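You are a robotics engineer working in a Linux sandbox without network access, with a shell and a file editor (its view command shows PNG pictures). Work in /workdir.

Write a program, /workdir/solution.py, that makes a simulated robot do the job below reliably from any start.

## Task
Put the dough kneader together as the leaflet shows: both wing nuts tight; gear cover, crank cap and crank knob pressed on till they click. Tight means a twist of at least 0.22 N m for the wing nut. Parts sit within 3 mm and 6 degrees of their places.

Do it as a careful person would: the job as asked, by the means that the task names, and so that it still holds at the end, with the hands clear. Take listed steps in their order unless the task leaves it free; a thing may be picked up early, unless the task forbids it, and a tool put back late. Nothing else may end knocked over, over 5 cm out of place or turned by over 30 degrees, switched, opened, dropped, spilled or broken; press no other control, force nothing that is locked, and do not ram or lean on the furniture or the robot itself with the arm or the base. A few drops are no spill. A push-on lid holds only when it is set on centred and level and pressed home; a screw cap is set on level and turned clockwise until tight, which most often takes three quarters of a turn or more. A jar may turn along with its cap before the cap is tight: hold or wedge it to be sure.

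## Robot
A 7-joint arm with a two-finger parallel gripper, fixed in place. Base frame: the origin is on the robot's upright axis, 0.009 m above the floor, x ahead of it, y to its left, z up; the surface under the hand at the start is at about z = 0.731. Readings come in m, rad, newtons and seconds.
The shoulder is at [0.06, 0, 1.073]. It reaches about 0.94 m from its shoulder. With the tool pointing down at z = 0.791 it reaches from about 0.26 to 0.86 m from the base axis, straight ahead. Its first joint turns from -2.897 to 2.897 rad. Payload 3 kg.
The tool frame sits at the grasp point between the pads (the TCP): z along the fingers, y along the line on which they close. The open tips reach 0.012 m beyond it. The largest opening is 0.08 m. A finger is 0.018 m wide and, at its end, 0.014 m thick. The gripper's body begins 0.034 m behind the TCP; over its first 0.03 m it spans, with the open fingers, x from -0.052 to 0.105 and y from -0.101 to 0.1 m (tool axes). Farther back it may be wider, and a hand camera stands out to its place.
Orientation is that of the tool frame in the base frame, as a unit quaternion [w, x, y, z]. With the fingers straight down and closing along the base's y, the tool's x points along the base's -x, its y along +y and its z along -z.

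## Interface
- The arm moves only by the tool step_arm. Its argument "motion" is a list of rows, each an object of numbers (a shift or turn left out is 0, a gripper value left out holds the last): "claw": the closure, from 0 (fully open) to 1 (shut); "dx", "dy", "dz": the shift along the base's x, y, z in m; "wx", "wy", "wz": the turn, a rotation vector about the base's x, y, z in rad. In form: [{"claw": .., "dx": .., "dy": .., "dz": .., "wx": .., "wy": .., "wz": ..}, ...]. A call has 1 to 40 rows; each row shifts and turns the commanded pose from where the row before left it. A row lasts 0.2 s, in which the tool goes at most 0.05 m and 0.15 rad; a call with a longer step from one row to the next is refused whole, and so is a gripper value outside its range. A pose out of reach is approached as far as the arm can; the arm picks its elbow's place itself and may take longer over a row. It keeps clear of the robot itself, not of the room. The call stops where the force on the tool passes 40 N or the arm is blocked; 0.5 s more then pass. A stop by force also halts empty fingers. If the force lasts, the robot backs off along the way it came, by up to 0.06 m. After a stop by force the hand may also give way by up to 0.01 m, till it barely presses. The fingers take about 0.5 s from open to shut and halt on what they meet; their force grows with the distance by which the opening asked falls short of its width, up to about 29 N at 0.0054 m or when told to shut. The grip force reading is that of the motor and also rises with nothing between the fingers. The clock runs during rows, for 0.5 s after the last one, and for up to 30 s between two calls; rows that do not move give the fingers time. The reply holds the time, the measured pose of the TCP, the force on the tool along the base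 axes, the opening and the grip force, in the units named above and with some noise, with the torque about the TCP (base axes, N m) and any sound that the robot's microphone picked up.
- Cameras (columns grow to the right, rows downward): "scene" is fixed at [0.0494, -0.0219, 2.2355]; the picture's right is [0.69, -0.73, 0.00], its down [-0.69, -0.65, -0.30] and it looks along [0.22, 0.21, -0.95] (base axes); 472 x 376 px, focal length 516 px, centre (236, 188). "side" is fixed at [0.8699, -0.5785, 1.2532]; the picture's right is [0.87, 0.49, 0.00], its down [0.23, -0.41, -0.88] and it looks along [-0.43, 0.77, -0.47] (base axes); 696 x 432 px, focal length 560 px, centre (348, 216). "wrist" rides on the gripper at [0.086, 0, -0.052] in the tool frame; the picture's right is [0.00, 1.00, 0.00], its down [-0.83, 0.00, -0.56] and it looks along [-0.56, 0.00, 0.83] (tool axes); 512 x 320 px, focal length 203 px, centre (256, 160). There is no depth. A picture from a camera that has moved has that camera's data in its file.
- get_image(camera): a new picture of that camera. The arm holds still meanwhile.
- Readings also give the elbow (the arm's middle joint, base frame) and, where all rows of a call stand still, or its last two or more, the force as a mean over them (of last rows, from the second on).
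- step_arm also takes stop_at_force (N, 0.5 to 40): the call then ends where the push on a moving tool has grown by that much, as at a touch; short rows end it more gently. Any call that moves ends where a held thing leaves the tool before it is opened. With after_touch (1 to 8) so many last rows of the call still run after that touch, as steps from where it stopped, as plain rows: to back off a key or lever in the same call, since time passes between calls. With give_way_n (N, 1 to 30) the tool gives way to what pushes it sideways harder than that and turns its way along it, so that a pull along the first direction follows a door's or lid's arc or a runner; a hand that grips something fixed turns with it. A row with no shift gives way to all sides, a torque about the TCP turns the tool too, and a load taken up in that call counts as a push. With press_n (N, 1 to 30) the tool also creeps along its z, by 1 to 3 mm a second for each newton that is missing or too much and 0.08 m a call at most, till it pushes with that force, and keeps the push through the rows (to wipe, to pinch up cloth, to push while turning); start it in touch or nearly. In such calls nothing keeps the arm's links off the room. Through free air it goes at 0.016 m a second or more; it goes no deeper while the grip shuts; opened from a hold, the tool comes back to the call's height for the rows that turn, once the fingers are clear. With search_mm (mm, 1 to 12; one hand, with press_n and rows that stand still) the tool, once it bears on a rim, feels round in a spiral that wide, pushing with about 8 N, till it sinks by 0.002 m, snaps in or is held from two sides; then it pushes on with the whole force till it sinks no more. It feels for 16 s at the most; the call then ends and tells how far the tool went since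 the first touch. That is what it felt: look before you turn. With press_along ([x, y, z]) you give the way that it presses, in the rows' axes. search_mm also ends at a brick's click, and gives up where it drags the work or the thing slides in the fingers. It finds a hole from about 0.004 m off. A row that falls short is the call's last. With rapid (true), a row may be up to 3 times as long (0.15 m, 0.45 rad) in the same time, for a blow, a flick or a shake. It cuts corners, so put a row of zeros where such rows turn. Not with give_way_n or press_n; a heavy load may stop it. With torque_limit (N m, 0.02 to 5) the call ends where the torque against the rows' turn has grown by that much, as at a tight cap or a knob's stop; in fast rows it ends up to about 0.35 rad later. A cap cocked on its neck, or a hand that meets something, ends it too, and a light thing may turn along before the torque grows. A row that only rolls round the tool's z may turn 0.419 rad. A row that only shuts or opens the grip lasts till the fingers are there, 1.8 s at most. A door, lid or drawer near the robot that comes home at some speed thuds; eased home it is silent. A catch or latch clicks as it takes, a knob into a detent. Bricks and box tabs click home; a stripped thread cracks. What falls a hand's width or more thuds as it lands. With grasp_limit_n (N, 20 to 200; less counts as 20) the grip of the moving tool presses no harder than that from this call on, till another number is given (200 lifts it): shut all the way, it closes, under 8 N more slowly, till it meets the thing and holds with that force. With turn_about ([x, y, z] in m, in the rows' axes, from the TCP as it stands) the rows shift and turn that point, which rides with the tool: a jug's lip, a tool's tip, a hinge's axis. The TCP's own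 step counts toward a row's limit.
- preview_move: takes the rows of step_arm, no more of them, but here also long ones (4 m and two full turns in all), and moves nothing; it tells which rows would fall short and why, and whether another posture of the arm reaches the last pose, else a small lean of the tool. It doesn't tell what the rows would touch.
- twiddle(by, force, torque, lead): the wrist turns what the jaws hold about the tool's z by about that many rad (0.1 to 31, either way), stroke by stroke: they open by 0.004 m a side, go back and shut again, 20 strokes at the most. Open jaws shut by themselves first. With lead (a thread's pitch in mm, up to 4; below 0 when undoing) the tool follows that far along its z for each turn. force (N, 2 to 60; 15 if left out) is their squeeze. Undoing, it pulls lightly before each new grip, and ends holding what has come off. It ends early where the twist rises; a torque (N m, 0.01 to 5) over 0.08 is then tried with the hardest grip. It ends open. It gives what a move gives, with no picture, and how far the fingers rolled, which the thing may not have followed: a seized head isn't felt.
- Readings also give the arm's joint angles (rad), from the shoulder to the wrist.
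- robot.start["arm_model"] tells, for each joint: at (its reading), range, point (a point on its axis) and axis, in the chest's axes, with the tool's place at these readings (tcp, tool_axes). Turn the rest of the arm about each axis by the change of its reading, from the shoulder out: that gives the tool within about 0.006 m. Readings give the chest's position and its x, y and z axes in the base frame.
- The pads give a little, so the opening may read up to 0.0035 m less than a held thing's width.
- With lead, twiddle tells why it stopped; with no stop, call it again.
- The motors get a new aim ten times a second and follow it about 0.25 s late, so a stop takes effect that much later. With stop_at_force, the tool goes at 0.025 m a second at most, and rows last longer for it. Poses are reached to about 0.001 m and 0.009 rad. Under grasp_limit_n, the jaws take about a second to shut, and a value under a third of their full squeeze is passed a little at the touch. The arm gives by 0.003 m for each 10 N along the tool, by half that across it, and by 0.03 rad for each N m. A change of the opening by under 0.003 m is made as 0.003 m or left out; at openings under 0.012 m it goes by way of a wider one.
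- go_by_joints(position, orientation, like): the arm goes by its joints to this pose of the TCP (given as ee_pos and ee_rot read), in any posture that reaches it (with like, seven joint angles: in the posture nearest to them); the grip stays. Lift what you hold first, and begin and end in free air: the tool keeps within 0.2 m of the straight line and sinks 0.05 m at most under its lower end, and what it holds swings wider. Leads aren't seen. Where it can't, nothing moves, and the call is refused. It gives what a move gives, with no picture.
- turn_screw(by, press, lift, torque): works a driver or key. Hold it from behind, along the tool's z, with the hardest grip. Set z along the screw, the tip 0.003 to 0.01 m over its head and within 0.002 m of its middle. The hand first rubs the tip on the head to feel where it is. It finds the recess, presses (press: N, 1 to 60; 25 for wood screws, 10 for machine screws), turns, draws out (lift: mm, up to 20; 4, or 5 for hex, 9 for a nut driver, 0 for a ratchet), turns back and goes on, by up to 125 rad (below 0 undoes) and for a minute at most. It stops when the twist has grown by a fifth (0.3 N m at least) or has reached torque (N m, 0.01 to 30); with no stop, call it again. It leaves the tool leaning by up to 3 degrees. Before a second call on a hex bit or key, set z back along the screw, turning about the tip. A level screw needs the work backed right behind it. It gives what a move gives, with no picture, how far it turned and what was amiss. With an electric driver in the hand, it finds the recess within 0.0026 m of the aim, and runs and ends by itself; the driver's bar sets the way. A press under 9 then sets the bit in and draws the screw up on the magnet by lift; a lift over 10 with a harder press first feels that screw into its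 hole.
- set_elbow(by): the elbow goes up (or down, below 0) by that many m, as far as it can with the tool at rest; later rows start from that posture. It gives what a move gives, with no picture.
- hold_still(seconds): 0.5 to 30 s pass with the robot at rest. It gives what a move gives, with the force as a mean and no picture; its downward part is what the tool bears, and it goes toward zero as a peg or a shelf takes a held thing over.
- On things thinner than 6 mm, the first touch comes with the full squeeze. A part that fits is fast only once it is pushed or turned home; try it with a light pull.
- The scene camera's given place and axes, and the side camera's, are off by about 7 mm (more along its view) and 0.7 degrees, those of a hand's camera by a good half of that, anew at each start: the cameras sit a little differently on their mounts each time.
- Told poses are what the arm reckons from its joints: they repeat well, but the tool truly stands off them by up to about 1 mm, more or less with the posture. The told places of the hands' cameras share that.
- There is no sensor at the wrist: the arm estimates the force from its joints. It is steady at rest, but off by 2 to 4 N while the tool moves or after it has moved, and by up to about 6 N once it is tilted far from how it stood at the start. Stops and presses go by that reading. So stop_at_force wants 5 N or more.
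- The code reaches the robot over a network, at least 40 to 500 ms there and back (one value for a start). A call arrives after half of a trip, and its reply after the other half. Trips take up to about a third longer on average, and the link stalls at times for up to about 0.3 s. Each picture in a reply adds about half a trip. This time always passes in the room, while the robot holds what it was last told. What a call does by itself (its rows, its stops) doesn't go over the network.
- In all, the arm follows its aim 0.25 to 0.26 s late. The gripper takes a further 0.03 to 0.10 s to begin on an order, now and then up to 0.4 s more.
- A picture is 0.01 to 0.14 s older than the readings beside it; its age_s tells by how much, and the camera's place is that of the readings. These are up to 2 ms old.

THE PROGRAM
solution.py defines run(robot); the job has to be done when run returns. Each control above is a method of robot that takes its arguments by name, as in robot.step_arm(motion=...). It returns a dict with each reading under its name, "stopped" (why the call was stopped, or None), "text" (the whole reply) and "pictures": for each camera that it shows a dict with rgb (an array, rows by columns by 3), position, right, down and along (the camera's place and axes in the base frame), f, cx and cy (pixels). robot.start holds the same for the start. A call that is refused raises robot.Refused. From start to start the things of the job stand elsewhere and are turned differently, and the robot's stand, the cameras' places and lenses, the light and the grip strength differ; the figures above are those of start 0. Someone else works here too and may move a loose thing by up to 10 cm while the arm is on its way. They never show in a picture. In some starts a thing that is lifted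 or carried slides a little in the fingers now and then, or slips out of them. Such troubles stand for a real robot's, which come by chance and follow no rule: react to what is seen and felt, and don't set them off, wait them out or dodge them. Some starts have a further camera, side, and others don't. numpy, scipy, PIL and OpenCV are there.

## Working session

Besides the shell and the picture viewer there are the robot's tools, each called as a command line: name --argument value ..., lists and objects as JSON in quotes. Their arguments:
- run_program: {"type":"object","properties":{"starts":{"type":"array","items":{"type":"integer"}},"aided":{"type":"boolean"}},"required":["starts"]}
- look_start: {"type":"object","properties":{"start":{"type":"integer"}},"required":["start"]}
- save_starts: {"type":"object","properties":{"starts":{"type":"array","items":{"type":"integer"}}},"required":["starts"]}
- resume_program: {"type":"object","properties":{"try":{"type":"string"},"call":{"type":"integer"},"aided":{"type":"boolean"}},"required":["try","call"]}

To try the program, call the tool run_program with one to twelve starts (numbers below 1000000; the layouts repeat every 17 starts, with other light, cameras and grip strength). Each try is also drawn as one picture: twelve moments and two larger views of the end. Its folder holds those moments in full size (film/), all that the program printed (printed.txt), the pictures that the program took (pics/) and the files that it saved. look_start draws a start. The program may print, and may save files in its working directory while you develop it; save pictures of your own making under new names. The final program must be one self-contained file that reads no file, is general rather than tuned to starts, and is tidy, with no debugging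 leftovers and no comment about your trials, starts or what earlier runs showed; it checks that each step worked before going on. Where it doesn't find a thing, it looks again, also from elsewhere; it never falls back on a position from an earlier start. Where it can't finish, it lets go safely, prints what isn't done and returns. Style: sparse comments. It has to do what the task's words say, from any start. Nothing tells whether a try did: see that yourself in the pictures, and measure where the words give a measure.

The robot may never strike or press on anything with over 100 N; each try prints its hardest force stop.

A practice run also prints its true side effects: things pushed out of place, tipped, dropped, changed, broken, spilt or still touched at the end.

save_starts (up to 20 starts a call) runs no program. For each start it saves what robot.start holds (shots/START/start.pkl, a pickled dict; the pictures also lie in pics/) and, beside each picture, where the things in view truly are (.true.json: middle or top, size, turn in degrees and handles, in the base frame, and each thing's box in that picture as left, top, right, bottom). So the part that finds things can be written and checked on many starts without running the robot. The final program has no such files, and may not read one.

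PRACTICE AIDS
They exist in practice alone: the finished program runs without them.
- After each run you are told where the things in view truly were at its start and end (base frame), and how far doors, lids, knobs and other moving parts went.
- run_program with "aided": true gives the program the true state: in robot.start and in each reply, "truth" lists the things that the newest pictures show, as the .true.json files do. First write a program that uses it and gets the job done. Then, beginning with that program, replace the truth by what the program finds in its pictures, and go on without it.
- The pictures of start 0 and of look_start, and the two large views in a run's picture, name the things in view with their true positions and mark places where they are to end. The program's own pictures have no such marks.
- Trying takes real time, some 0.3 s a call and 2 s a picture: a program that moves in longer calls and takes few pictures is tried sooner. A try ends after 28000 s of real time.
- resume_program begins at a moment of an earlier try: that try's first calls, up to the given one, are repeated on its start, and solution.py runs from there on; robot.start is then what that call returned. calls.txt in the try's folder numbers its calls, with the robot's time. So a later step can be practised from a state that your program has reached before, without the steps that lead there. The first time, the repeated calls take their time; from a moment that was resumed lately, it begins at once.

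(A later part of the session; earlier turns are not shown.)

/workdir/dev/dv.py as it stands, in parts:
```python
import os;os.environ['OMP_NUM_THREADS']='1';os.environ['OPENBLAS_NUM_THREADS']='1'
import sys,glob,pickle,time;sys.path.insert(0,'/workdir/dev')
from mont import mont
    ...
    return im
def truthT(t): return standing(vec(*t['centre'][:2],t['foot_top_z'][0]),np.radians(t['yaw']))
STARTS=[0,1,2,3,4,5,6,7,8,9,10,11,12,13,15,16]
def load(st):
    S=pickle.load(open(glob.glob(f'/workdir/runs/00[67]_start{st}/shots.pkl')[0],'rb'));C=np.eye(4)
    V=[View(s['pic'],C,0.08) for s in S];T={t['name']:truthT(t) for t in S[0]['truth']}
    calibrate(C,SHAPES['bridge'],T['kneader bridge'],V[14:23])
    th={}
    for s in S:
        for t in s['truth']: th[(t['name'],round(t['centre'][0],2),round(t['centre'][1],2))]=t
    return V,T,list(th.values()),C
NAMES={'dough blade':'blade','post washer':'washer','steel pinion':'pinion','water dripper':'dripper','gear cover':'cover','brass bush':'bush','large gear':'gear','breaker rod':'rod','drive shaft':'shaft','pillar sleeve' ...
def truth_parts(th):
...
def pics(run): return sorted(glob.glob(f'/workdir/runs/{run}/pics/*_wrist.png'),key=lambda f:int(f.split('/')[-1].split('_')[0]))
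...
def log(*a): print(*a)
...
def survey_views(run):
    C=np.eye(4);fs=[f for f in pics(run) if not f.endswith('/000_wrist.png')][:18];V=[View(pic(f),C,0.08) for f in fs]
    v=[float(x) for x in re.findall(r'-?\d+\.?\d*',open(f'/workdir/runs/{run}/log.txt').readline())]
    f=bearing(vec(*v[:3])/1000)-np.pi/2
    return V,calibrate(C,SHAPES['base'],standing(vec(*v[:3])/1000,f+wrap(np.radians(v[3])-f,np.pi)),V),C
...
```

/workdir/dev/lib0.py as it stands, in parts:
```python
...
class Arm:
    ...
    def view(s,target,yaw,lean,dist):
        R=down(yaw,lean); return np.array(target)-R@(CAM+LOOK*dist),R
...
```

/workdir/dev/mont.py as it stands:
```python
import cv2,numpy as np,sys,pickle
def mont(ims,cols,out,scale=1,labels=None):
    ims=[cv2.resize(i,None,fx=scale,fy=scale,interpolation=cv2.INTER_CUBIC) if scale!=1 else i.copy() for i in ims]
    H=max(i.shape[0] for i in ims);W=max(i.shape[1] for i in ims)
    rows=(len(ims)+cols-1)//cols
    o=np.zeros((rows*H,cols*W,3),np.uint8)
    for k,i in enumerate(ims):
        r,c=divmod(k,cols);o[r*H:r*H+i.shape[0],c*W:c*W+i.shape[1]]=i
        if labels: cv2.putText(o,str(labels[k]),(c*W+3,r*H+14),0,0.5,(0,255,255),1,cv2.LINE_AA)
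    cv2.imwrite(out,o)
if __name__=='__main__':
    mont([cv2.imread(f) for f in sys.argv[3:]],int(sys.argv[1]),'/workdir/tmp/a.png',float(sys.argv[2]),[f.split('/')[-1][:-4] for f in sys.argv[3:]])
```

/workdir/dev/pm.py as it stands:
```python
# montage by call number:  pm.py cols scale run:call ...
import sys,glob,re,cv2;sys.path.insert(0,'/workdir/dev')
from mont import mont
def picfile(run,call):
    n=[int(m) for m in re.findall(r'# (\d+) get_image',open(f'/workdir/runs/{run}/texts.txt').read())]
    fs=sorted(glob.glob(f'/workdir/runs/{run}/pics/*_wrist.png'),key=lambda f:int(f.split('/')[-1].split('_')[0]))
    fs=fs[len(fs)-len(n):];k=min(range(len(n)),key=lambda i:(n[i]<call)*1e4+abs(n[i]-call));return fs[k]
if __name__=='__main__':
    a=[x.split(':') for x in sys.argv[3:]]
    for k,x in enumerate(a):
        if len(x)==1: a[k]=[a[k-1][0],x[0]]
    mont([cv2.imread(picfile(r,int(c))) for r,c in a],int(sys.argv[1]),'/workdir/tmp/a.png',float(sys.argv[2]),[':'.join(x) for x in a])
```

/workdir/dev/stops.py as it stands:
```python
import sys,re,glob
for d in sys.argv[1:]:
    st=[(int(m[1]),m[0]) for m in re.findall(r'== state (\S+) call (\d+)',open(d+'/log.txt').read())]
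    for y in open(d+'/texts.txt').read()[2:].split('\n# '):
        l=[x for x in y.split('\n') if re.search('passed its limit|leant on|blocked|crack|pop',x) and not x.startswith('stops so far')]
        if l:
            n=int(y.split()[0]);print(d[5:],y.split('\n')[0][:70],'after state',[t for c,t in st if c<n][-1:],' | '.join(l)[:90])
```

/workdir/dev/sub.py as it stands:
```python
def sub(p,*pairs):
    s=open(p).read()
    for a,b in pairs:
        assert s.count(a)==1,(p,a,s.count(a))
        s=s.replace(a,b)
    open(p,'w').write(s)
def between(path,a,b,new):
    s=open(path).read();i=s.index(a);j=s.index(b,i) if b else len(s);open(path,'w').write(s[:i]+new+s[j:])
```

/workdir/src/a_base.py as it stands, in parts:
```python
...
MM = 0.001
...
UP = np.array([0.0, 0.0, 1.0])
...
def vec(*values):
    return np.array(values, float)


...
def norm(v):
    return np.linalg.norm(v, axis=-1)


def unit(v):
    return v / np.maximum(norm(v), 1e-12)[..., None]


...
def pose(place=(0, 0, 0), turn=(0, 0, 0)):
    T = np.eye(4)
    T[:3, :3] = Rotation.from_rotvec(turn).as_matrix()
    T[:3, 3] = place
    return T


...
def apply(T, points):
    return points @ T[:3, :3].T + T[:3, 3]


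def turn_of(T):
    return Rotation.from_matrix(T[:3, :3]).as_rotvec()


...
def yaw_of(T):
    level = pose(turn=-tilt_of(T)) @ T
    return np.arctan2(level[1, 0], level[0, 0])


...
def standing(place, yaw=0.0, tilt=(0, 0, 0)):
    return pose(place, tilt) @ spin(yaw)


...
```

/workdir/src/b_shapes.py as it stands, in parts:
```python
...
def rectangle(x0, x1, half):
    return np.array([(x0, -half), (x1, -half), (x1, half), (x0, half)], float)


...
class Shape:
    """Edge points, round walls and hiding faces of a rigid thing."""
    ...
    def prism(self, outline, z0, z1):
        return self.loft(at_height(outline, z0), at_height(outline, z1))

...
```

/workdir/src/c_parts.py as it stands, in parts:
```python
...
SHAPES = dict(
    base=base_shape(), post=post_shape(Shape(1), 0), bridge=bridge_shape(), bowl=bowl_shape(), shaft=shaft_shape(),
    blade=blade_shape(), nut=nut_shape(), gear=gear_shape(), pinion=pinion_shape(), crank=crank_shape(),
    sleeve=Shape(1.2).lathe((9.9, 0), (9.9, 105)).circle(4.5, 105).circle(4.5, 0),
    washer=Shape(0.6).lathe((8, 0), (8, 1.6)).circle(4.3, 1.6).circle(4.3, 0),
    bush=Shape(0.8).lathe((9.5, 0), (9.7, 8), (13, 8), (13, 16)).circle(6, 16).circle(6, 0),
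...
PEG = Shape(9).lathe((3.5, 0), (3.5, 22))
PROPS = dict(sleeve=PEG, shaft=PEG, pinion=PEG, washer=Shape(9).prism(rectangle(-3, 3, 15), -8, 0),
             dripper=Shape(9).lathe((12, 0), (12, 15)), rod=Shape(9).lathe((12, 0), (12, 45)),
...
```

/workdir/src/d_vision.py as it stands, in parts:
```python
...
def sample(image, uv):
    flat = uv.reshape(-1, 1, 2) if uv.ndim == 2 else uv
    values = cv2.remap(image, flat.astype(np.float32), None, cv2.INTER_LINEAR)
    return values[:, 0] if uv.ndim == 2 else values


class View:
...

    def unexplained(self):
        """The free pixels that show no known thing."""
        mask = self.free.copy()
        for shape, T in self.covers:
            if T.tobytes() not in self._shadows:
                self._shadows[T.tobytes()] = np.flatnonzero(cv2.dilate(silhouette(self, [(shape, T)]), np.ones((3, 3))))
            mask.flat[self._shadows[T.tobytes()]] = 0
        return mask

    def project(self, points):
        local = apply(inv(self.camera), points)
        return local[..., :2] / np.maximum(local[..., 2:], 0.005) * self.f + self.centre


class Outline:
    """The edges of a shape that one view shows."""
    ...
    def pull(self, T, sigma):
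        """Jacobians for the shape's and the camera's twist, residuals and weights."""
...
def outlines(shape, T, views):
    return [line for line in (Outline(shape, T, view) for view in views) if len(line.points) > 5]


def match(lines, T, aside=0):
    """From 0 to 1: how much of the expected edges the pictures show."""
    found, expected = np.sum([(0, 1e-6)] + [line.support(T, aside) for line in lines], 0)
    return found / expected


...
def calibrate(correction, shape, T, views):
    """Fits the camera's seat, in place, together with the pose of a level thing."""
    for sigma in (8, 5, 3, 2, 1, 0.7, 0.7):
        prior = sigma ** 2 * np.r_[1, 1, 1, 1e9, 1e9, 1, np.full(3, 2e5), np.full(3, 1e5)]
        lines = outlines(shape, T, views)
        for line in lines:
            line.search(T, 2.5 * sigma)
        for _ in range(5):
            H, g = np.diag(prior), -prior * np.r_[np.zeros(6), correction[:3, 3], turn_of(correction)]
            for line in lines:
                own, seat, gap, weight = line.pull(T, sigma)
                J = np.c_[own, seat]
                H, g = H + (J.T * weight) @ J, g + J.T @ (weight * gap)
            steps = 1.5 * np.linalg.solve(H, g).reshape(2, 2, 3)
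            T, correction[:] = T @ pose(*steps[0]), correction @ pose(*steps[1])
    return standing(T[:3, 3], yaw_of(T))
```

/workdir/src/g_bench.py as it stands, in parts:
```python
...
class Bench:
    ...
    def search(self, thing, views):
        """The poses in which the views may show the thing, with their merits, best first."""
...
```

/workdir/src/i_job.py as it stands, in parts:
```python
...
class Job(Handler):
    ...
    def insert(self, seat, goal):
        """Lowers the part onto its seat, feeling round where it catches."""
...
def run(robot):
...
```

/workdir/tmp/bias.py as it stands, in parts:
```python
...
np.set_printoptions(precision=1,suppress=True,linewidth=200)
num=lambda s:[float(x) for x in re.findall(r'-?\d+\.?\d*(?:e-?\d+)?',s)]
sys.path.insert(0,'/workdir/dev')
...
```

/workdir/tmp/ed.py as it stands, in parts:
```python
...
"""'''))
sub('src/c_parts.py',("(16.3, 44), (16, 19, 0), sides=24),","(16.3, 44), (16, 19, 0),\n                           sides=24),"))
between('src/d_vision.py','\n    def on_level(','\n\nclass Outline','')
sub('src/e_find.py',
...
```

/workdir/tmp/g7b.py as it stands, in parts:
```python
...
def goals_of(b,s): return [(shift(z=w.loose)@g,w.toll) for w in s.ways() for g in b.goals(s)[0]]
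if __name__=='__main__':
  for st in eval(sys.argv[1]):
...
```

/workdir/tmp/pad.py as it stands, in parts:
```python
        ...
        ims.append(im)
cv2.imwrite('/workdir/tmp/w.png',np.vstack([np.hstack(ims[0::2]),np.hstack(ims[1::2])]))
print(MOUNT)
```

```bash
cd /workdir && sed -n 100,130p src/a_base.py; cat > tmp/pad2.py <<'E'
import sys;sys.path.insert(0,'/workdir/dev')
from dv import *
from multiprocessing import Pool
num=lambda s:[float(x) for x in re.findall(r'-?\d+\.?\d*(?:e-?\d+)?',s)]
def truez(run):
    st=run.split('start')[1]
    for f in glob.glob(f'/workdir/shots/{st}/pics/*.true.json'):
        j=json.load(open(f)); j=j['things'] if isinstance(j,dict) else j
        for t in j:
            if t['name']=='kneader base': return t['foot_top_z'][0]
    return np.nan
def bias(run):
    z=[];c=0
    for l in open(f'/workdir/runs/{run}/log.txt'):
        if l.startswith('  closed'): c=1
        elif c and l.startswith('   track'): z.append(num(l)[2]);c=0
    return np.median(z)
def edge(V,pts,way,rng=2.5):
    ds=np.arange(-rng,rng,0.05);s=[]
    for d in ds:
        v=V[0];uv=v.project(apply(v.hand,MM*(pts+d*way)));t=unit(uv[-1]-uv[0]);n=t[::-1]*(1,-1)
        s.append(np.mean([np.sqrt(norm(sample(v.slopes[0].astype('f4'),uv)*n[0]+sample(v.slopes[1].astype('f4'),uv)*n[1])).mean() for v in V[::2]]))
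    s=np.array(s);k=s.argmax();w=np.maximum(s-0.8*s[k],0)*(abs(ds-ds[k])<1)
    return (w@ds)/w.sum()
def f(run):
    V,T,C=survey_views(run);r=[]
    for s in (-1,1):
        L=lambda a,b:np.linspace(vec(*a)*(1,s,1),vec(*b)*(1,s,1),12)
        r.append([-8.5+edge(V,L((-9,42,-8.5),(-9,48,-8.5)),UP),6.5+edge(V,L((-9,42,6.5),(-9,46,6.5)),UP),4+edge(V,L((9,42,4),(9,46,4)),UP),48+edge(V,L((-9,48,-6),(-9,48,4)),vec(0,s,0),2)])
    r=np.array(r)
    return f"{run:13s} dz {1000*(T[2,3]-truez(run)):5.1f} bias {bias(run):5.2f} {r.mean(0)} {(r[1]-r[0])/2} w {V[0].f:.0f}"
if __name__=='__main__':
  for r in Pool(2).imap(f,[a.split('/')[-1] for a in sys.argv[1:]]): print(r,flush=True)
E
head -c 400 shots/116/pics/000_scene.true.json; python3 tmp/pad2.py runs/044* runs/042* runs/037_start102 runs/037_start93 runs/035_start{75,80,82}
```

```text
def standing(place, yaw=0.0, tilt=(0, 0, 0)):
    return pose(place, tilt) @ spin(yaw)


# A "hand" frame is the tool frame turned over: z up the fingers, x away from the camera.
FLIP = pose(turn=(0, np.pi, 0))
SHOULDER = vec(0.06, 0, 1.073)
MOUNT = np.array([[0, 0.82685, 0.56243, -0.0864],
                  [1, 0, 0, 0.0017],
                  [0, 0.56243, -0.82685, 0.0537],
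                  [0, 0, 0, 1]])


def bearing(place):
    return np.arctan2(place[1] - SHOULDER[1], place[0] - SHOULDER[0])


def radius(place):
    return norm(place[:2] - SHOULDER[:2])


def leaning(place, yaw, lean):
    """A hand whose fingers point ahead by the angle lean."""
    return standing(place, yaw) @ pose(turn=(0, -lean, 0))


def viewing(target, yaw, lean, distance):
    return leaning(target, yaw, lean) @ pose(-MOUNT[:3, 3] - MOUNT[:3, 2] * distance)


{"time_s": 0.0, "things": [{"name": "kneader base", "centre": [0.242, 0.408, 0.803], "size": [0.28, 0.17, 0.143], "yaw": -30.0, "tilt": 0, "foot_top_z": [0.731, 0.874], "box": [214, 122, 287, 210]}, {"name": "kneader bowl", "centre": [-0.009, 0.661, 0.785], "size": [0.169, 0.169, 0.091], "yaw": -32.0, "tilt": 0, "foot_top_z": [0.739, 0.83], "box": [128, 204, 187, 263]}, {"name": "drive shaft", "ce044_start116  dz  -1.1 bias  1.29 [-8.13  6.39  5.98 48.06] [ 0.07 -0.    0.03 -0.28] w 203
044_start117  dz   0.9 bias  0.15 [-8.77  6.12  5.99 49.36] [ 0.05  0.11  0.08 -0.3 ] w 203
044_start118  dz   0.1 bias  0.04 [-9.08  5.79  5.56 49.17] [ 0.04  0.04  0.06 -0.24] w 203
042_start103  dz   0.8 bias  0.18 [-8.84  6.03  5.93 49.21] [ 0.08  0.06  0.02 -0.12] w 203
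042_start104  dz   0.8 bias -0.01 [-9.21  5.93  5.76 49.31] [-0.25 -0.1  -0.11  0.48] w 203
042_start105  dz  -0.3 bias -0.07 [-9.36  5.64  5.32 49.23] [-0.09 -0.05 -0.13  0.37] w 203
042_start106  dz   0.5 bias  0.02 [-8.65  6.24  5.92 49.22] [-0.13 -0.1  -0.03  0.06] w 203
042_start107  dz   1.0 bias  0.50 [-8.81  6.21  6.08 49.41] [-0.14 -0.16 -0.03  0.27] w 203
042_start108  dz   0.2 bias -0.13 [-9.2   5.6   5.41 49.09] [-0.09 -0.04 -0.05  0.21] w 203
042_start109  dz   0.5 bias  0.14 [-9.33  5.66  5.45 49.46] [ 0.01  0.    0.01 -0.23] w 203
042_start110  dz  -0.3 bias  0.12 [-9.4   5.39  5.38 48.99] [ 0.02  0.02  0.05 -0.07] w 203
042_start111  dz  -1.3 bias -0.35 [-9.81  4.94  4.69 48.87] [ 0.01 -0.01  0.01  0.01] w 203
042_start112  dz   1.1 bias  0.16 [-9.21  5.83  5.81 49.58] [-0.11 -0.08 -0.02  0.08] w 203
042_start113  dz   0.6 bias  0.40 [-9.28  5.73  5.63 49.49] [-0.04  0.01  0.02 -0.12] w 203
042_start99   dz   0.5 bias  0.12 [-8.73  6.17  6.07 49.33] [ 0.04  0.11  0.08 -0.23] w 203
037_start102  dz   2.0 bias  0.59 [-8.11  6.93  6.38 49.58] [-0.05 -0.05 -0.01  0.  ] w 203
037_start93   dz  -0.4 bias -0.26 [-9.58  5.31  5.01 49.1 ] [ 0.03  0.01  0.01 -0.13] w 203
035_start75   dz   0.6 bias  0.17 [-9.25  5.89  5.71 49.24] [-0.08 -0.05 -0.06  0.27] w 203
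035_start80   dz   0.3 bias -0.17 [-8.82  5.91  5.69 48.92] [ 0.02  0.01  0.01 -0.31] w 203
035_start82   dz   0.2 bias -0.21 [-9.77  5.11  4.87 49.01] [-0.01  0.05  0.04 -0.13] w 203
```

```bash
cd /workdir && grep grip_width runs/044_start116/texts.txt | head -30 | sort | uniq -c; cat > tmp/pad3.py <<'E'
import sys;sys.path.insert(0,'/workdir/dev');sys.path.insert(0,'/workdir/tmp')
from dv import *
from pad2 import truez,bias
from multiprocessing import Pool
def pads(lo=-9.3,hi=5.55,out=49.15):
    s=Shape(1.0)
    for side in (-1,1): s.prism(rectangle(-9,9,(out-40)/2)+(0,side*(out+40)/2),lo,hi)
    return s
PADS=pads()
def cal2(correction, shape, T, views):
    bare=[copy.copy(v) for v in views]
    for v in bare: v.free=np.full_like(v.free,255)
    for sigma in (2, 1.5,1, 0.7, 0.7):
        prior = sigma ** 2 * np.r_[1, 1, 1, 1e9, 1e9, 1, np.full(3, 2e5), np.full(3, 1e5)]
        lines = outlines(shape, T, views)
        pl=[Outline(PADS,v.hand,v) for v in bare]
        for line in lines: line.search(T, 2.5 * sigma)
        for line in pl: line.search(line.view.hand, 2.5 * sigma)
        for _ in range(5):
            H, g = np.diag(prior), -prior * np.r_[np.zeros(6), correction[:3, 3], turn_of(correction)]
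            for line in lines+pl:
                own, seat, gap, weight = line.pull(line.view.hand if line in pl else T, sigma)
                J = np.c_[own*(line not in pl), seat]
                H, g = H + (J.T * weight) @ J, g + J.T @ (weight * gap)
            steps = 1.5 * np.linalg.solve(H, g).reshape(2, 2, 3)
            T, correction[:] = T @ pose(*steps[0]), correction @ pose(*steps[1])
    return standing(T[:3, 3], yaw_of(T)),match(lines,T),np.mean([match([l],l.view.hand) for l in pl])
def f(run):
    V,T,C=survey_views(run)
    s=lambda:f"{(C[:3,3]*1000).round(1)} {np.degrees(turn_of(C))} dz {(T[2,3]-truez(run))*1000:.1f}"
    a=s()+' %.3f'%match(outlines(SHAPES['base'],T,V),T)
    T,m,p=cal2(C,SHAPES['base'],T,V)
    return f"{run[4:]:9s} {a} -> {s()} {m:.3f} {p:.2f}"
if __name__=='__main__':
  for r in Pool(2).imap(f,[a.split('/')[-1] for a in sys.argv[1:]]): print(r,flush=True)
E
python3 tmp/pad3.py runs/044* runs/042* runs/037_start102 runs/037_start93 runs/035_start{75,80,82}
```

```text
     30 grip_width: 0.08
start116  [-6.9  5.2  3.9] [0.37 0.36 0.09] dz -1.1 0.813 -> [-6.8  3.7  2.5] [0.1  0.37 0.06] dz 0.1 0.810 0.66
start117  [ 0.9  2.9 -0.4] [ 0.13 -0.11  0.44] dz 0.9 0.820 -> [ 1.3  2.6 -0.1] [ 0.11 -0.16  0.42] dz 0.6 0.819 0.69
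start118  [3.  2.9 6.5] [-0.13  0.09  0.29] dz 0.1 0.817 -> [3.3 2.7 6.2] [-0.19  0.05  0.27] dz 0.4 0.818 0.67
start103  [ 0.8 -2.5 -1.3] [-0.05  0.01 -0.12] dz 0.8 0.790 -> [ 0.9 -2.8 -1.2] [-0.09  0.   -0.13] dz 0.7 0.790 0.67
start104  [-2.9 -2.4  1.7] [ 0.09  0.19 -0.18] dz 0.8 0.833 -> [-3.5 -2.5  1.7] [ 0.07  0.27 -0.14] dz 0.8 0.831 0.70
start105  [-2.2 -0.2 -0.5] [-0.09  0.2  -0.11] dz -0.3 0.815 -> [-2.6 -0.2 -0.9] [-0.11  0.25 -0.09] dz 0.2 0.815 0.69
start106  [-4.5  3.9  3.1] [ 0.25 -0.13 -0.38] dz 0.5 0.831 -> [-4.6  3.5  3.2] [ 0.18 -0.12 -0.37] dz 0.4 0.831 0.68
start107  [-0.7 -2.2 -0.3] [0.1  0.26 0.18] dz 1.0 0.835 -> [-1.  -2.3  0.3] [0.11 0.29 0.21] dz 0.4 0.834 0.70
start108  [0.4 1.1 3. ] [-0.11  0.4   0.13] dz 0.2 0.811 -> [0.1 1.  2.6] [-0.16  0.43  0.15] dz 0.7 0.812 0.67
start109  [-1.7  0.4 -1. ] [ 0.24 -0.14 -0.3 ] dz 0.5 0.829 -> [-1.4  0.6 -1. ] [ 0.26 -0.17 -0.32] dz 0.5 0.829 0.67
start110  [-0.1 -1.3  6.9] [ 0.34 -0.03  0.17] dz -0.3 0.790 -> [-0.1 -1.4  6.2] [ 0.28 -0.04  0.17] dz 0.3 0.790 0.68
start111  [-2.6  1.3  3.4] [ 0.46 -0.39  0.12] dz -1.3 0.819 -> [-2.6  1.3  2. ] [ 0.38 -0.39  0.12] dz 0.2 0.819 0.71
start112  [-4.  -0.8  2.6] [ 0.61 -0.03 -0.34] dz 1.1 0.794 -> [-4.1 -0.6  3. ] [ 0.66 -0.01 -0.33] dz 0.7 0.794 0.68
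start113  [ 0.7 -2.2 -1.9] [-0.03 -0.29 -0.14] dz 0.6 0.829 -> [ 0.9 -1.9 -1.7] [ 0.02 -0.31 -0.15] dz 0.3 0.828 0.71
start99   [-3.3  2.7  4.9] [ 0.27 -0.03  0.42] dz 0.5 0.803 -> [-3.   2.4  5.3] [ 0.24 -0.07  0.41] dz 0.1 0.803 0.67
start102  [-1.1 -3.4 -2.7] [ 0.56 -0.09 -0.07] dz 2.0 0.800 -> [-1.  -3.8 -1.2] [ 0.55 -0.09 -0.06] dz 0.5 0.800 0.67
start93   [-1.   1.3  3.1] [ 0.26 -0.14 -0.05] dz -0.4 0.810 -> [-0.9  1.3  2.3] [ 0.23 -0.16 -0.06] dz 0.4 0.810 0.67
start75   [-4.3 -2.9  8.7] [-0.36 -0.08 -0.02] dz 0.6 0.831 -> [-4.6 -3.   8.8] [-0.37 -0.04 -0.  ] dz 0.5 0.831 0.67
start80   [-7.2 -0.   2.8] [0.12 0.23 0.25] dz 0.3 0.789 -> [-6.9 -0.5  2.4] [0.01 0.19 0.24] dz 0.6 0.790 0.67
start82   [-4.  -2.8  1.5] [-0.44 -0.42 -0.67] dz 0.2 0.822 -> [-3.8 -2.7  0.5] [-0.47 -0.43 -0.67] dz 1.3 0.821 0.69
```

```bash
cd /workdir && sed -n 86,95p src/c_parts.py && python3 - <<'E'
import sys; sys.path.insert(0,'dev')
from sub import sub
sub('src/d_vision.py',('''    def unexplained(self):
''','''    def with_fingers(self):
        view = copy.copy(self)
        view.free = np.full_like(self.free, 255)
        return view

    def unexplained(self):
'''),('''    """Fits the camera's seat, in place, together with the pose of a level thing."""
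    for sigma in (8, 5, 3, 2, 1, 0.7, 0.7):
''','''    """Fits the camera's seat, in place, to a level thing and the pads of the open fingers; gives the thing's pose."""
    for sigma in (8, 5, 3, 2.5, 2, 1.5, 1, 0.7, 0.7):
'''),('''        lines = outlines(shape, T, views)
        for line in lines:
            line.search(T, 2.5 * sigma)
        for _ in range(5):
''','''        pads = {Outline(PADS, view.hand, view.with_fingers()): view.hand for view in views if sigma <= 2}
        lines = outlines(shape, T, views) + list(pads)
        for line in lines:
            line.search(pads.get(line, T), 2.5 * sigma)
        for _ in range(5):
'''),('''                own, seat, gap, weight = line.pull(T, sigma)
                J = np.c_[own, seat]
''','''                own, seat, gap, weight = line.pull(pads.get(line, T), sigma)
                J = np.c_[own * (line not in pads), seat]
'''))
sub('src/c_parts.py',('PROPS = dict(','''PADS = Shape(1).prism(rectangle(-9, 9, 4.6) + (0, 44.6), -9.4, 5.5).prism(rectangle(-9, 9, 4.6) - (0, 44.6), -9.4, 5.5)
PROPS = dict('''))
E
python3 - <<'E'
import difflib
def L(f):
    r=[l.split() for l in open(f)];t=[0]+[float(x[1]) for x in r]
    return [(int(x[0]),x[3],t[i+1]-t[i],t[i+1]) for i,x in enumerate(r)]
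a,b=L('/workdir/runs/043_start117/calls.txt'),L('/workdir/runs/044_start117/calls.txt')
for op,i,j,k,l in difflib.SequenceMatcher(None,[x[1] for x in a],[x[1] for x in b],autojunk=False).get_opcodes():
    if op!='equal': print(op,i,j,k,l,a[min(i,len(a)-1)][3])
E
grep '== state' runs/044_start117/log.txt | awk '{printf "%s:%s ",$3,$5}'; awk 'NF>4' runs/043_start117/calls.txt | head
```

```text
    cap=Shape(0.7).lathe((9, 0), (9, 8.5), (6, 12)).circle(3.7, 0),
)
HEXES = dict(gear=Shape(0.4).prism(hexagon(10.3), 17.9, 18), pinion=Shape(0.5).prism(hexagon(10), 36, 47.2))
PEG = Shape(9).lathe((3.5, 0), (3.5, 22))
PROPS = dict(sleeve=PEG, shaft=PEG, pinion=PEG, washer=Shape(9).prism(rectangle(-3, 3, 15), -8, 0),
             dripper=Shape(9).lathe((12, 0), (12, 15)), rod=Shape(9).lathe((12, 0), (12, 45)),
             bridge=Shape(9).prism(rectangle(-80, -70, 28), -12, 0).prism(rectangle(70, 80, 28), -12, 0))


def resting_poses(shape, period, two_faced):
insert 47 47 47 53 93.2
replace 54 55 60 76 108.3
insert 77 77 98 166 174.2
delete 84 85 173 173 190.9
insert 104 104 192 195 240.7
replace 108 109 199 204 254.8
replace 121 122 216 222 283.0
insert 129 129 229 233 307.5
insert 142 142 246 247 325.3
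replace 143 144 248 249 327.2
delete 192 224 297 297 418.8
delete 244 249 317 317 520.3
delete 253 326 321 321 543.0
insert 358 358 353 354 757.0
insert 363 363 359 361 767.0
insert 364 364 362 366 768.6
insert 397 397 399 402 831.7
delete 415 416 420 420 861.5
insert 430 430 434 435 895.5
delete 517 525 522 522 1044.6
delete 550 552 547 547 1110.8
insert 640 640 635 641 1269.8
insert 643 643 644 701 1276.7
insert 674 674 732 749 1337.8
insert 686 686 761 762 1364.7
delete 708 746 784 784 1410.8
delete 756 757 794 794 1501.0
delete 758 778 795 795 1504.8
insert 805 805 822 823 1599.8
delete 807 808 825 825 1602.7
delete 882 886 899 899 1753.4
delete 892 917 905 905 1773.5
delete 930 931 918 918 1845.8
insert 956 956 943 944 1897.3
insert 957 957 945 949 1898.9
insert 977 977 969 970 1939.2
insert 989 989 982 985 1971.6
insert 996 996 992 993 1984.3
insert 997 997 994 995 1985.9
insert 1031 1031 1029 1030 2044.3
survey:54 -1:86 0:130 1:162 2:210 3:249 4:291 5:336 6:377 7:414 8:525 9:646 10:707 11:737 12:771 13:810 14:846 15:881 16:918 17:963 18:1008 
```

```bash
cd /workdir && grep -h "stops so far" runs/0{2,3}*/texts.txt | sort | uniq -c | sort -rn | head -5; grep -c "stops so far" runs/044_start117/texts.txt; cat > tmp/flow.py <<'E'
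import sys;sys.path.insert(0,'/workdir/dev')
from dv import *
run=sys.argv[1];lo,hi=int(sys.argv[2]),int(sys.argv[3])
fs=[f for f in pics(run) if lo<=int(f.split('/')[-1].split('_')[0])<=hi]
T=[]
for f in fs:
    im=cv2.resize(cv2.imread(f),(192,120),interpolation=cv2.INTER_AREA);cv2.putText(im,f.split('/')[-1][:-10],(3,14),0,0.5,(0,255,255),2);T.append(im)
T+=[T[0]*0]*(-len(T)%8)
cv2.imwrite('/workdir/tmp/w.png',np.vstack([np.hstack(T[i:i+8]) for i in range(0,len(T),8)]))
E
python3 tmp/flow.py 043_start117 150 450
```

```text
   1142 stops so far: 1, the hardest at 40 N
    673 stops so far: 1
    530 stops so far: 2
    211 stops so far: 1, the hardest at 54 N
    196 stops so far: 1, the hardest at 44 N
0
```

View /workdir/tmp/w.png

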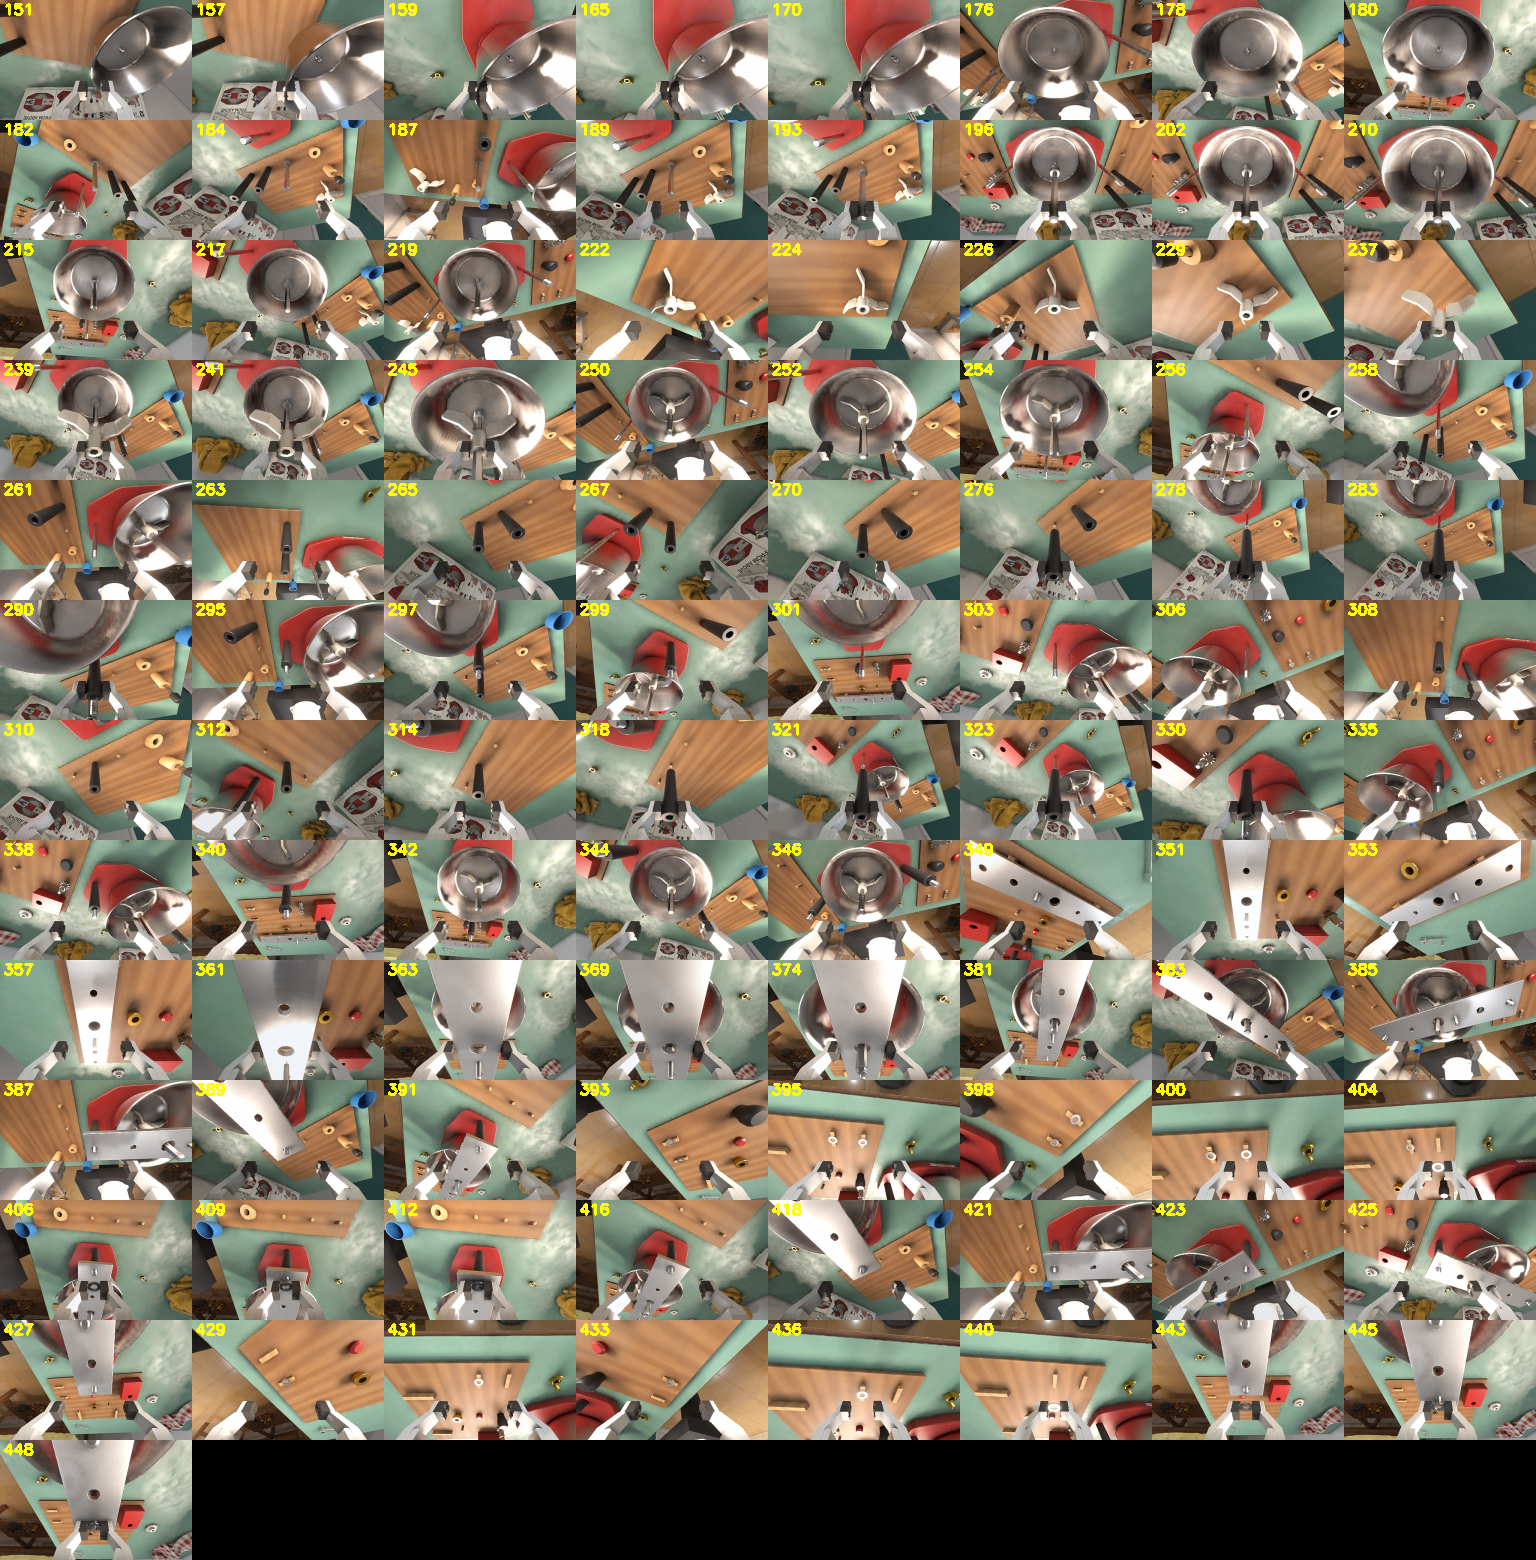

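```bash
cd /workdir && cat > solution.py <<'E'
def run(robot):
    print([l for l in robot.start.get("text","").split("\n") if "stop" in l or "heard" in l], robot.start["ee_pos"], robot.start["grip_width"])
E
```

```text
(no output)
```

resume_program --try "043_start117" --call 450

```text
start 117: the program ran to its end; ended at 927 s after 0 calls; force stops 0; side effects: none; picture: runs/046_start117/film.png
truly, at the start (base frame, m): kneader base middle [0.486, -0.056, 0.811], turned -93.0 degrees; kneader bowl middle [0.582, 0.389, 0.792], turned 120.0 degrees; drive shaft middle [0.482, 0.149, 0.813], turned -93.0 degrees; dough blade middle [0.391, 0.31, 0.773], turned -93.0 degrees; pillar sleeve middle [0.612, 0.142, 0.801], turned -93.0 degrees; pillar sleeve middle [0.547, 0.146, 0.801], turned -93.0 degrees; kneader bridge middle [0.454, -0.445, 0.775], turned -3.0 degrees; post washer middle [0.334, -0.253, 0.757], turned -93.0 degrees; post washer middle [0.331, -0.308, 0.757], turned -93.0 degrees; brass bush middle [0.448, -0.375, 0.756], turned -93.0 degrees; large gear middle [0.697, -0.375, 0.749], turned 111.0 degrees; steel pinion middle [0.512, -0.252, 0.777], turned 83.0 degrees; kneader crank middle [0.345, 0.0, 0.754], turned 26.0 degrees; breaker rod middle [0.376, 0.22, 0.789], turned -93.0 degrees; water dripper middle [0.315, 0.116, 0.762], turned 106.0 degrees; wing nut middle [0.319, -0.073, 0.749], turned 158.0 degrees
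truly, at the end (base frame, m): kneader base middle [0.486, -0.056, 0.811], turned -93.0 degrees; kneader bowl middle [0.486, -0.055, 0.805], turned 174.0 degrees; drive shaft middle [0.486, -0.055, 0.835], turned -153.0 degrees; dough blade middle [0.48, -0.063, 0.799], turned -93.0 degrees; pillar sleeve middle [0.493, 0.063, 0.813], turned -83.0 degrees; pillar sleeve middle [0.479, -0.176, 0.813], turned -74.0 degrees; kneader bridge middle [0.486, -0.056, 0.88], turned -93.0 degrees; post washer middle [0.493, 0.064, 0.874], turned -174.0 degrees; post washer middle [0.479, -0.176, 0.874], turned 172.0 degrees; brass bush middle [0.448, -0.375, 0.756], turned -93.0 degrees; large gear middle [0.697, -0.375, 0.749], turned 111.0 degrees; steel pinion middle [0.512, -0.252, 0.777], turned 83.0 degrees; kneader crank middle [0.339, -0.581, 0.754], turned -30.0 degrees; breaker rod middle [0.376, 0.22, 0.789], turned -93.0 degrees; water dripper middle [0.315, 0.116, 0.762], turned 106.0 degrees; wing nut middle [0.683, -0.047, 0.749], turned 150.0 degrees
[] [0.4922, 0.0632, 0.8965] 0.0502
```

resume_program --try "043_start117" --call 800

```text
start 117: the program ran to its end; ended at 1586 s after 0 calls; force stops 1, the hardest at 45 N; side effects: none; picture: runs/047_start117/film.png
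truly, at the start (base frame, m): kneader base middle [0.486, -0.056, 0.811], turned -93.0 degrees; kneader bowl middle [0.582, 0.389, 0.792], turned 120.0 degrees; drive shaft middle [0.482, 0.149, 0.813], turned -93.0 degrees; dough blade middle [0.391, 0.31, 0.773], turned -93.0 degrees; pillar sleeve middle [0.612, 0.142, 0.801], turned -93.0 degrees; pillar sleeve middle [0.547, 0.146, 0.801], turned -93.0 degrees; kneader bridge middle [0.454, -0.445, 0.775], turned -3.0 degrees; post washer middle [0.334, -0.253, 0.757], turned -93.0 degrees; post washer middle [0.331, -0.308, 0.757], turned -93.0 degrees; brass bush middle [0.448, -0.375, 0.756], turned -93.0 degrees; large gear middle [0.697, -0.375, 0.749], turned 111.0 degrees; steel pinion middle [0.512, -0.252, 0.777], turned 83.0 degrees; kneader crank middle [0.345, 0.0, 0.754], turned 26.0 degrees; breaker rod middle [0.376, 0.22, 0.789], turned -93.0 degrees; water dripper middle [0.315, 0.116, 0.762], turned 106.0 degrees; wing nut middle [0.319, -0.073, 0.749], turned 158.0 degrees
truly, at the end (base frame, m): kneader base middle [0.485, -0.056, 0.811], turned -93.0 degrees; kneader bowl middle [0.485, -0.055, 0.805], turned 174.0 degrees; drive shaft middle [0.486, -0.055, 0.835], turned -152.0 degrees; dough blade middle [0.481, -0.064, 0.799], turned -92.0 degrees; pillar sleeve middle [0.478, -0.176, 0.813], turned -75.0 degrees; kneader bridge middle [0.486, -0.056, 0.88], turned -93.0 degrees; brass bush middle [0.487, -0.056, 0.873], turned -18.0 degrees; large gear middle [0.487, -0.056, 0.89], turned 86.0 degrees; steel pinion middle [0.484, -0.089, 0.902], turned 86.0 degrees; kneader crank middle [0.339, -0.581, 0.754], turned -30.0 degrees; breaker rod middle [0.376, 0.22, 0.789],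 turned -93.0 degrees; water dripper middle [0.315, 0.116, 0.762], turned 106.0 degrees; wing nut middle [0.478, -0.176, 0.884], turned -88.0 degrees; wing nut middle [0.492, 0.064, 0.884], turned 90.0 degrees; gear cover middle [0.485, -0.067, 0.889], turned -93.0 degrees; crank cap middle [0.451, -0.315, 0.754], turned 177.0 degrees
['stops so far: 1, the hardest at 45 N'] [0.3388, 0.1264, 0.8259] 0.0799
```

```bash
cd /workdir && python3 tmp/flow.py 043_start117 450 830
```

```text
(no output)
```

View /workdir/tmp/w.png

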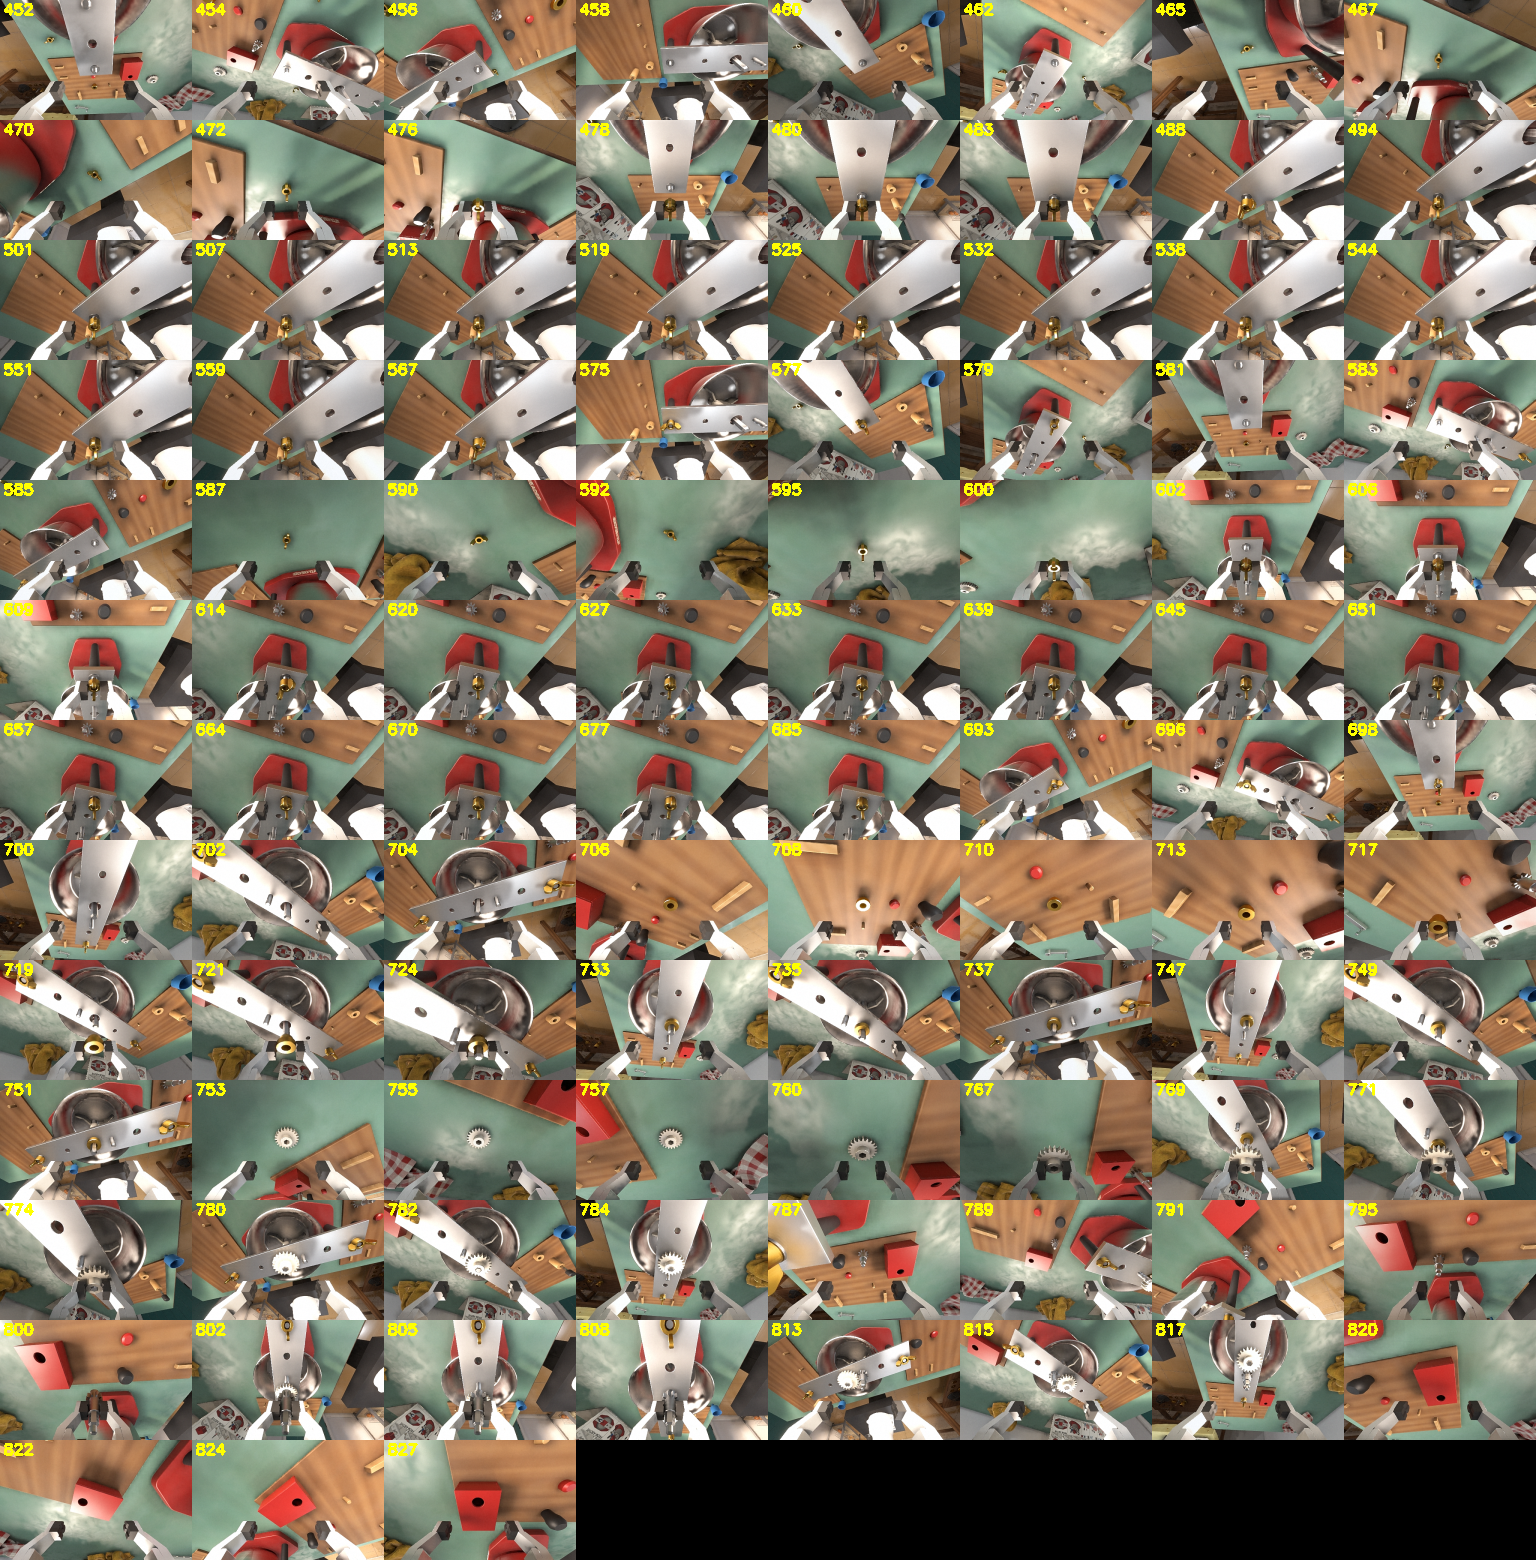

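```bash
cd /workdir && python3 - <<'E'
import glob
c=[l.split() for l in open('runs/043_start117/calls.txt')];g=[int(x[0]) for x in c if x[3]=='get_image']
p=sorted(int(f.split('/')[-1].split('_')[0]) for f in glob.glob('runs/043_start117/pics/*wrist.png'))
p=p[len(p)-len(g):];m=dict(zip(p,g));print({k:m[k] for k in (724,733,737,747)})
print(*[' '.join(x) for x in c[m[724]-1:m[747]]],sep='\n')
E
python3 dev/stops.py runs/03[0-9]_start*/ 2>/dev/null | head -20; grep -h -B3 -A3 "thumb" runs/042*/log.txt runs/044*/log.txt | grep -E "thumb|press 30" | cut -c1-150 | head -30
```

```text
{724: 669, 733: 677, 737: 681, 747: 691}
669 1327.2 s get_image
670 1329.2 s step_arm
671 1331.1 s step_arm
672 1333.0 s step_arm
673 1334.8 s step_arm
674 1336.1 s step_arm
675 1337.8 s step_arm
676 1341.3 s step_arm
677 1341.4 s get_image
678 1345.0 s step_arm
679 1345.2 s get_image
680 1349.0 s step_arm
681 1349.2 s get_image
682 1354.1 s step_arm
683 1356.6 s step_arm
684 1358.3 s step_arm
685 1361.0 s step_arm
686 1362.0 s step_arm
687 1364.7 s step_arm
688 1366.5 s step_arm
689 1368.6 s step_arm
690 1371.7 s step_arm
691 1371.9 s get_image
030_start51/ 1010 step_arm {'motion': 24, 'rapid': True}  after state ['17'] the forearm leant on something, up to 28 N
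030_start51/ 1011 set_elbow {'by': 0.3}  after state ['17'] the forearm leant on something, up to 29 N
030_start58/ 79 step_arm {'motion': 24, 'rapid': True}  after state ['-1'] stopped in row 5: the arm was blocked (arm near the robot's body); the commanded pose is n
030_start58/ 418 step_arm {'motion': 23, 'press_n': 5}  after state ['7'] stopped in row 19: the arm was blocked (arm near the robot's body); the commanded pose is 
030_start67/ 399 step_arm {'motion': 21, 'press_n': 7, 'press_along': [0, 0, -1]}  after state ['6'] stopped in row 6: the force on the tool passed its limit at 40 N (the readings are from af
033_start4/ 103 step_arm {'motion': 17, 'stop_at_force': 12}  after state ['-1'] stopped in row 14: the force on the tool passed its limit at 42 N (the readings are from a
  thumb 20 [-0.27 -0.07 -5.72] yaw -0.2 tilt [ 0.1 -0.1] [-6.4 -5.  19.9] 
  thumb 30 [ 0.02 -0.07 -5.72] yaw -0.2 tilt [ 0.1 -0.3] [-8.8 -8.4 29.8] 
  thumb 30 [ 0.09  0.   -5.72] yaw -0.2 tilt [ 0.1 -0.3] [-8.8 -8.4 29.7] 
  thumb 20 [ 0.    0.17 -5.75] yaw -0.0 tilt [-0.1 -0.1] [-5.1  2.1 19.2] 
  thumb 30 [ 0.2   0.19 -7.05] yaw -0.0 tilt [ 0.  -0.2] [-9.5  1.4 30.3] 
  thumb 30 [ 0.2   0.19 -7.05] yaw -0.0 tilt [ 0.  -0.2] [-9.4  1.5 30.3] 
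```

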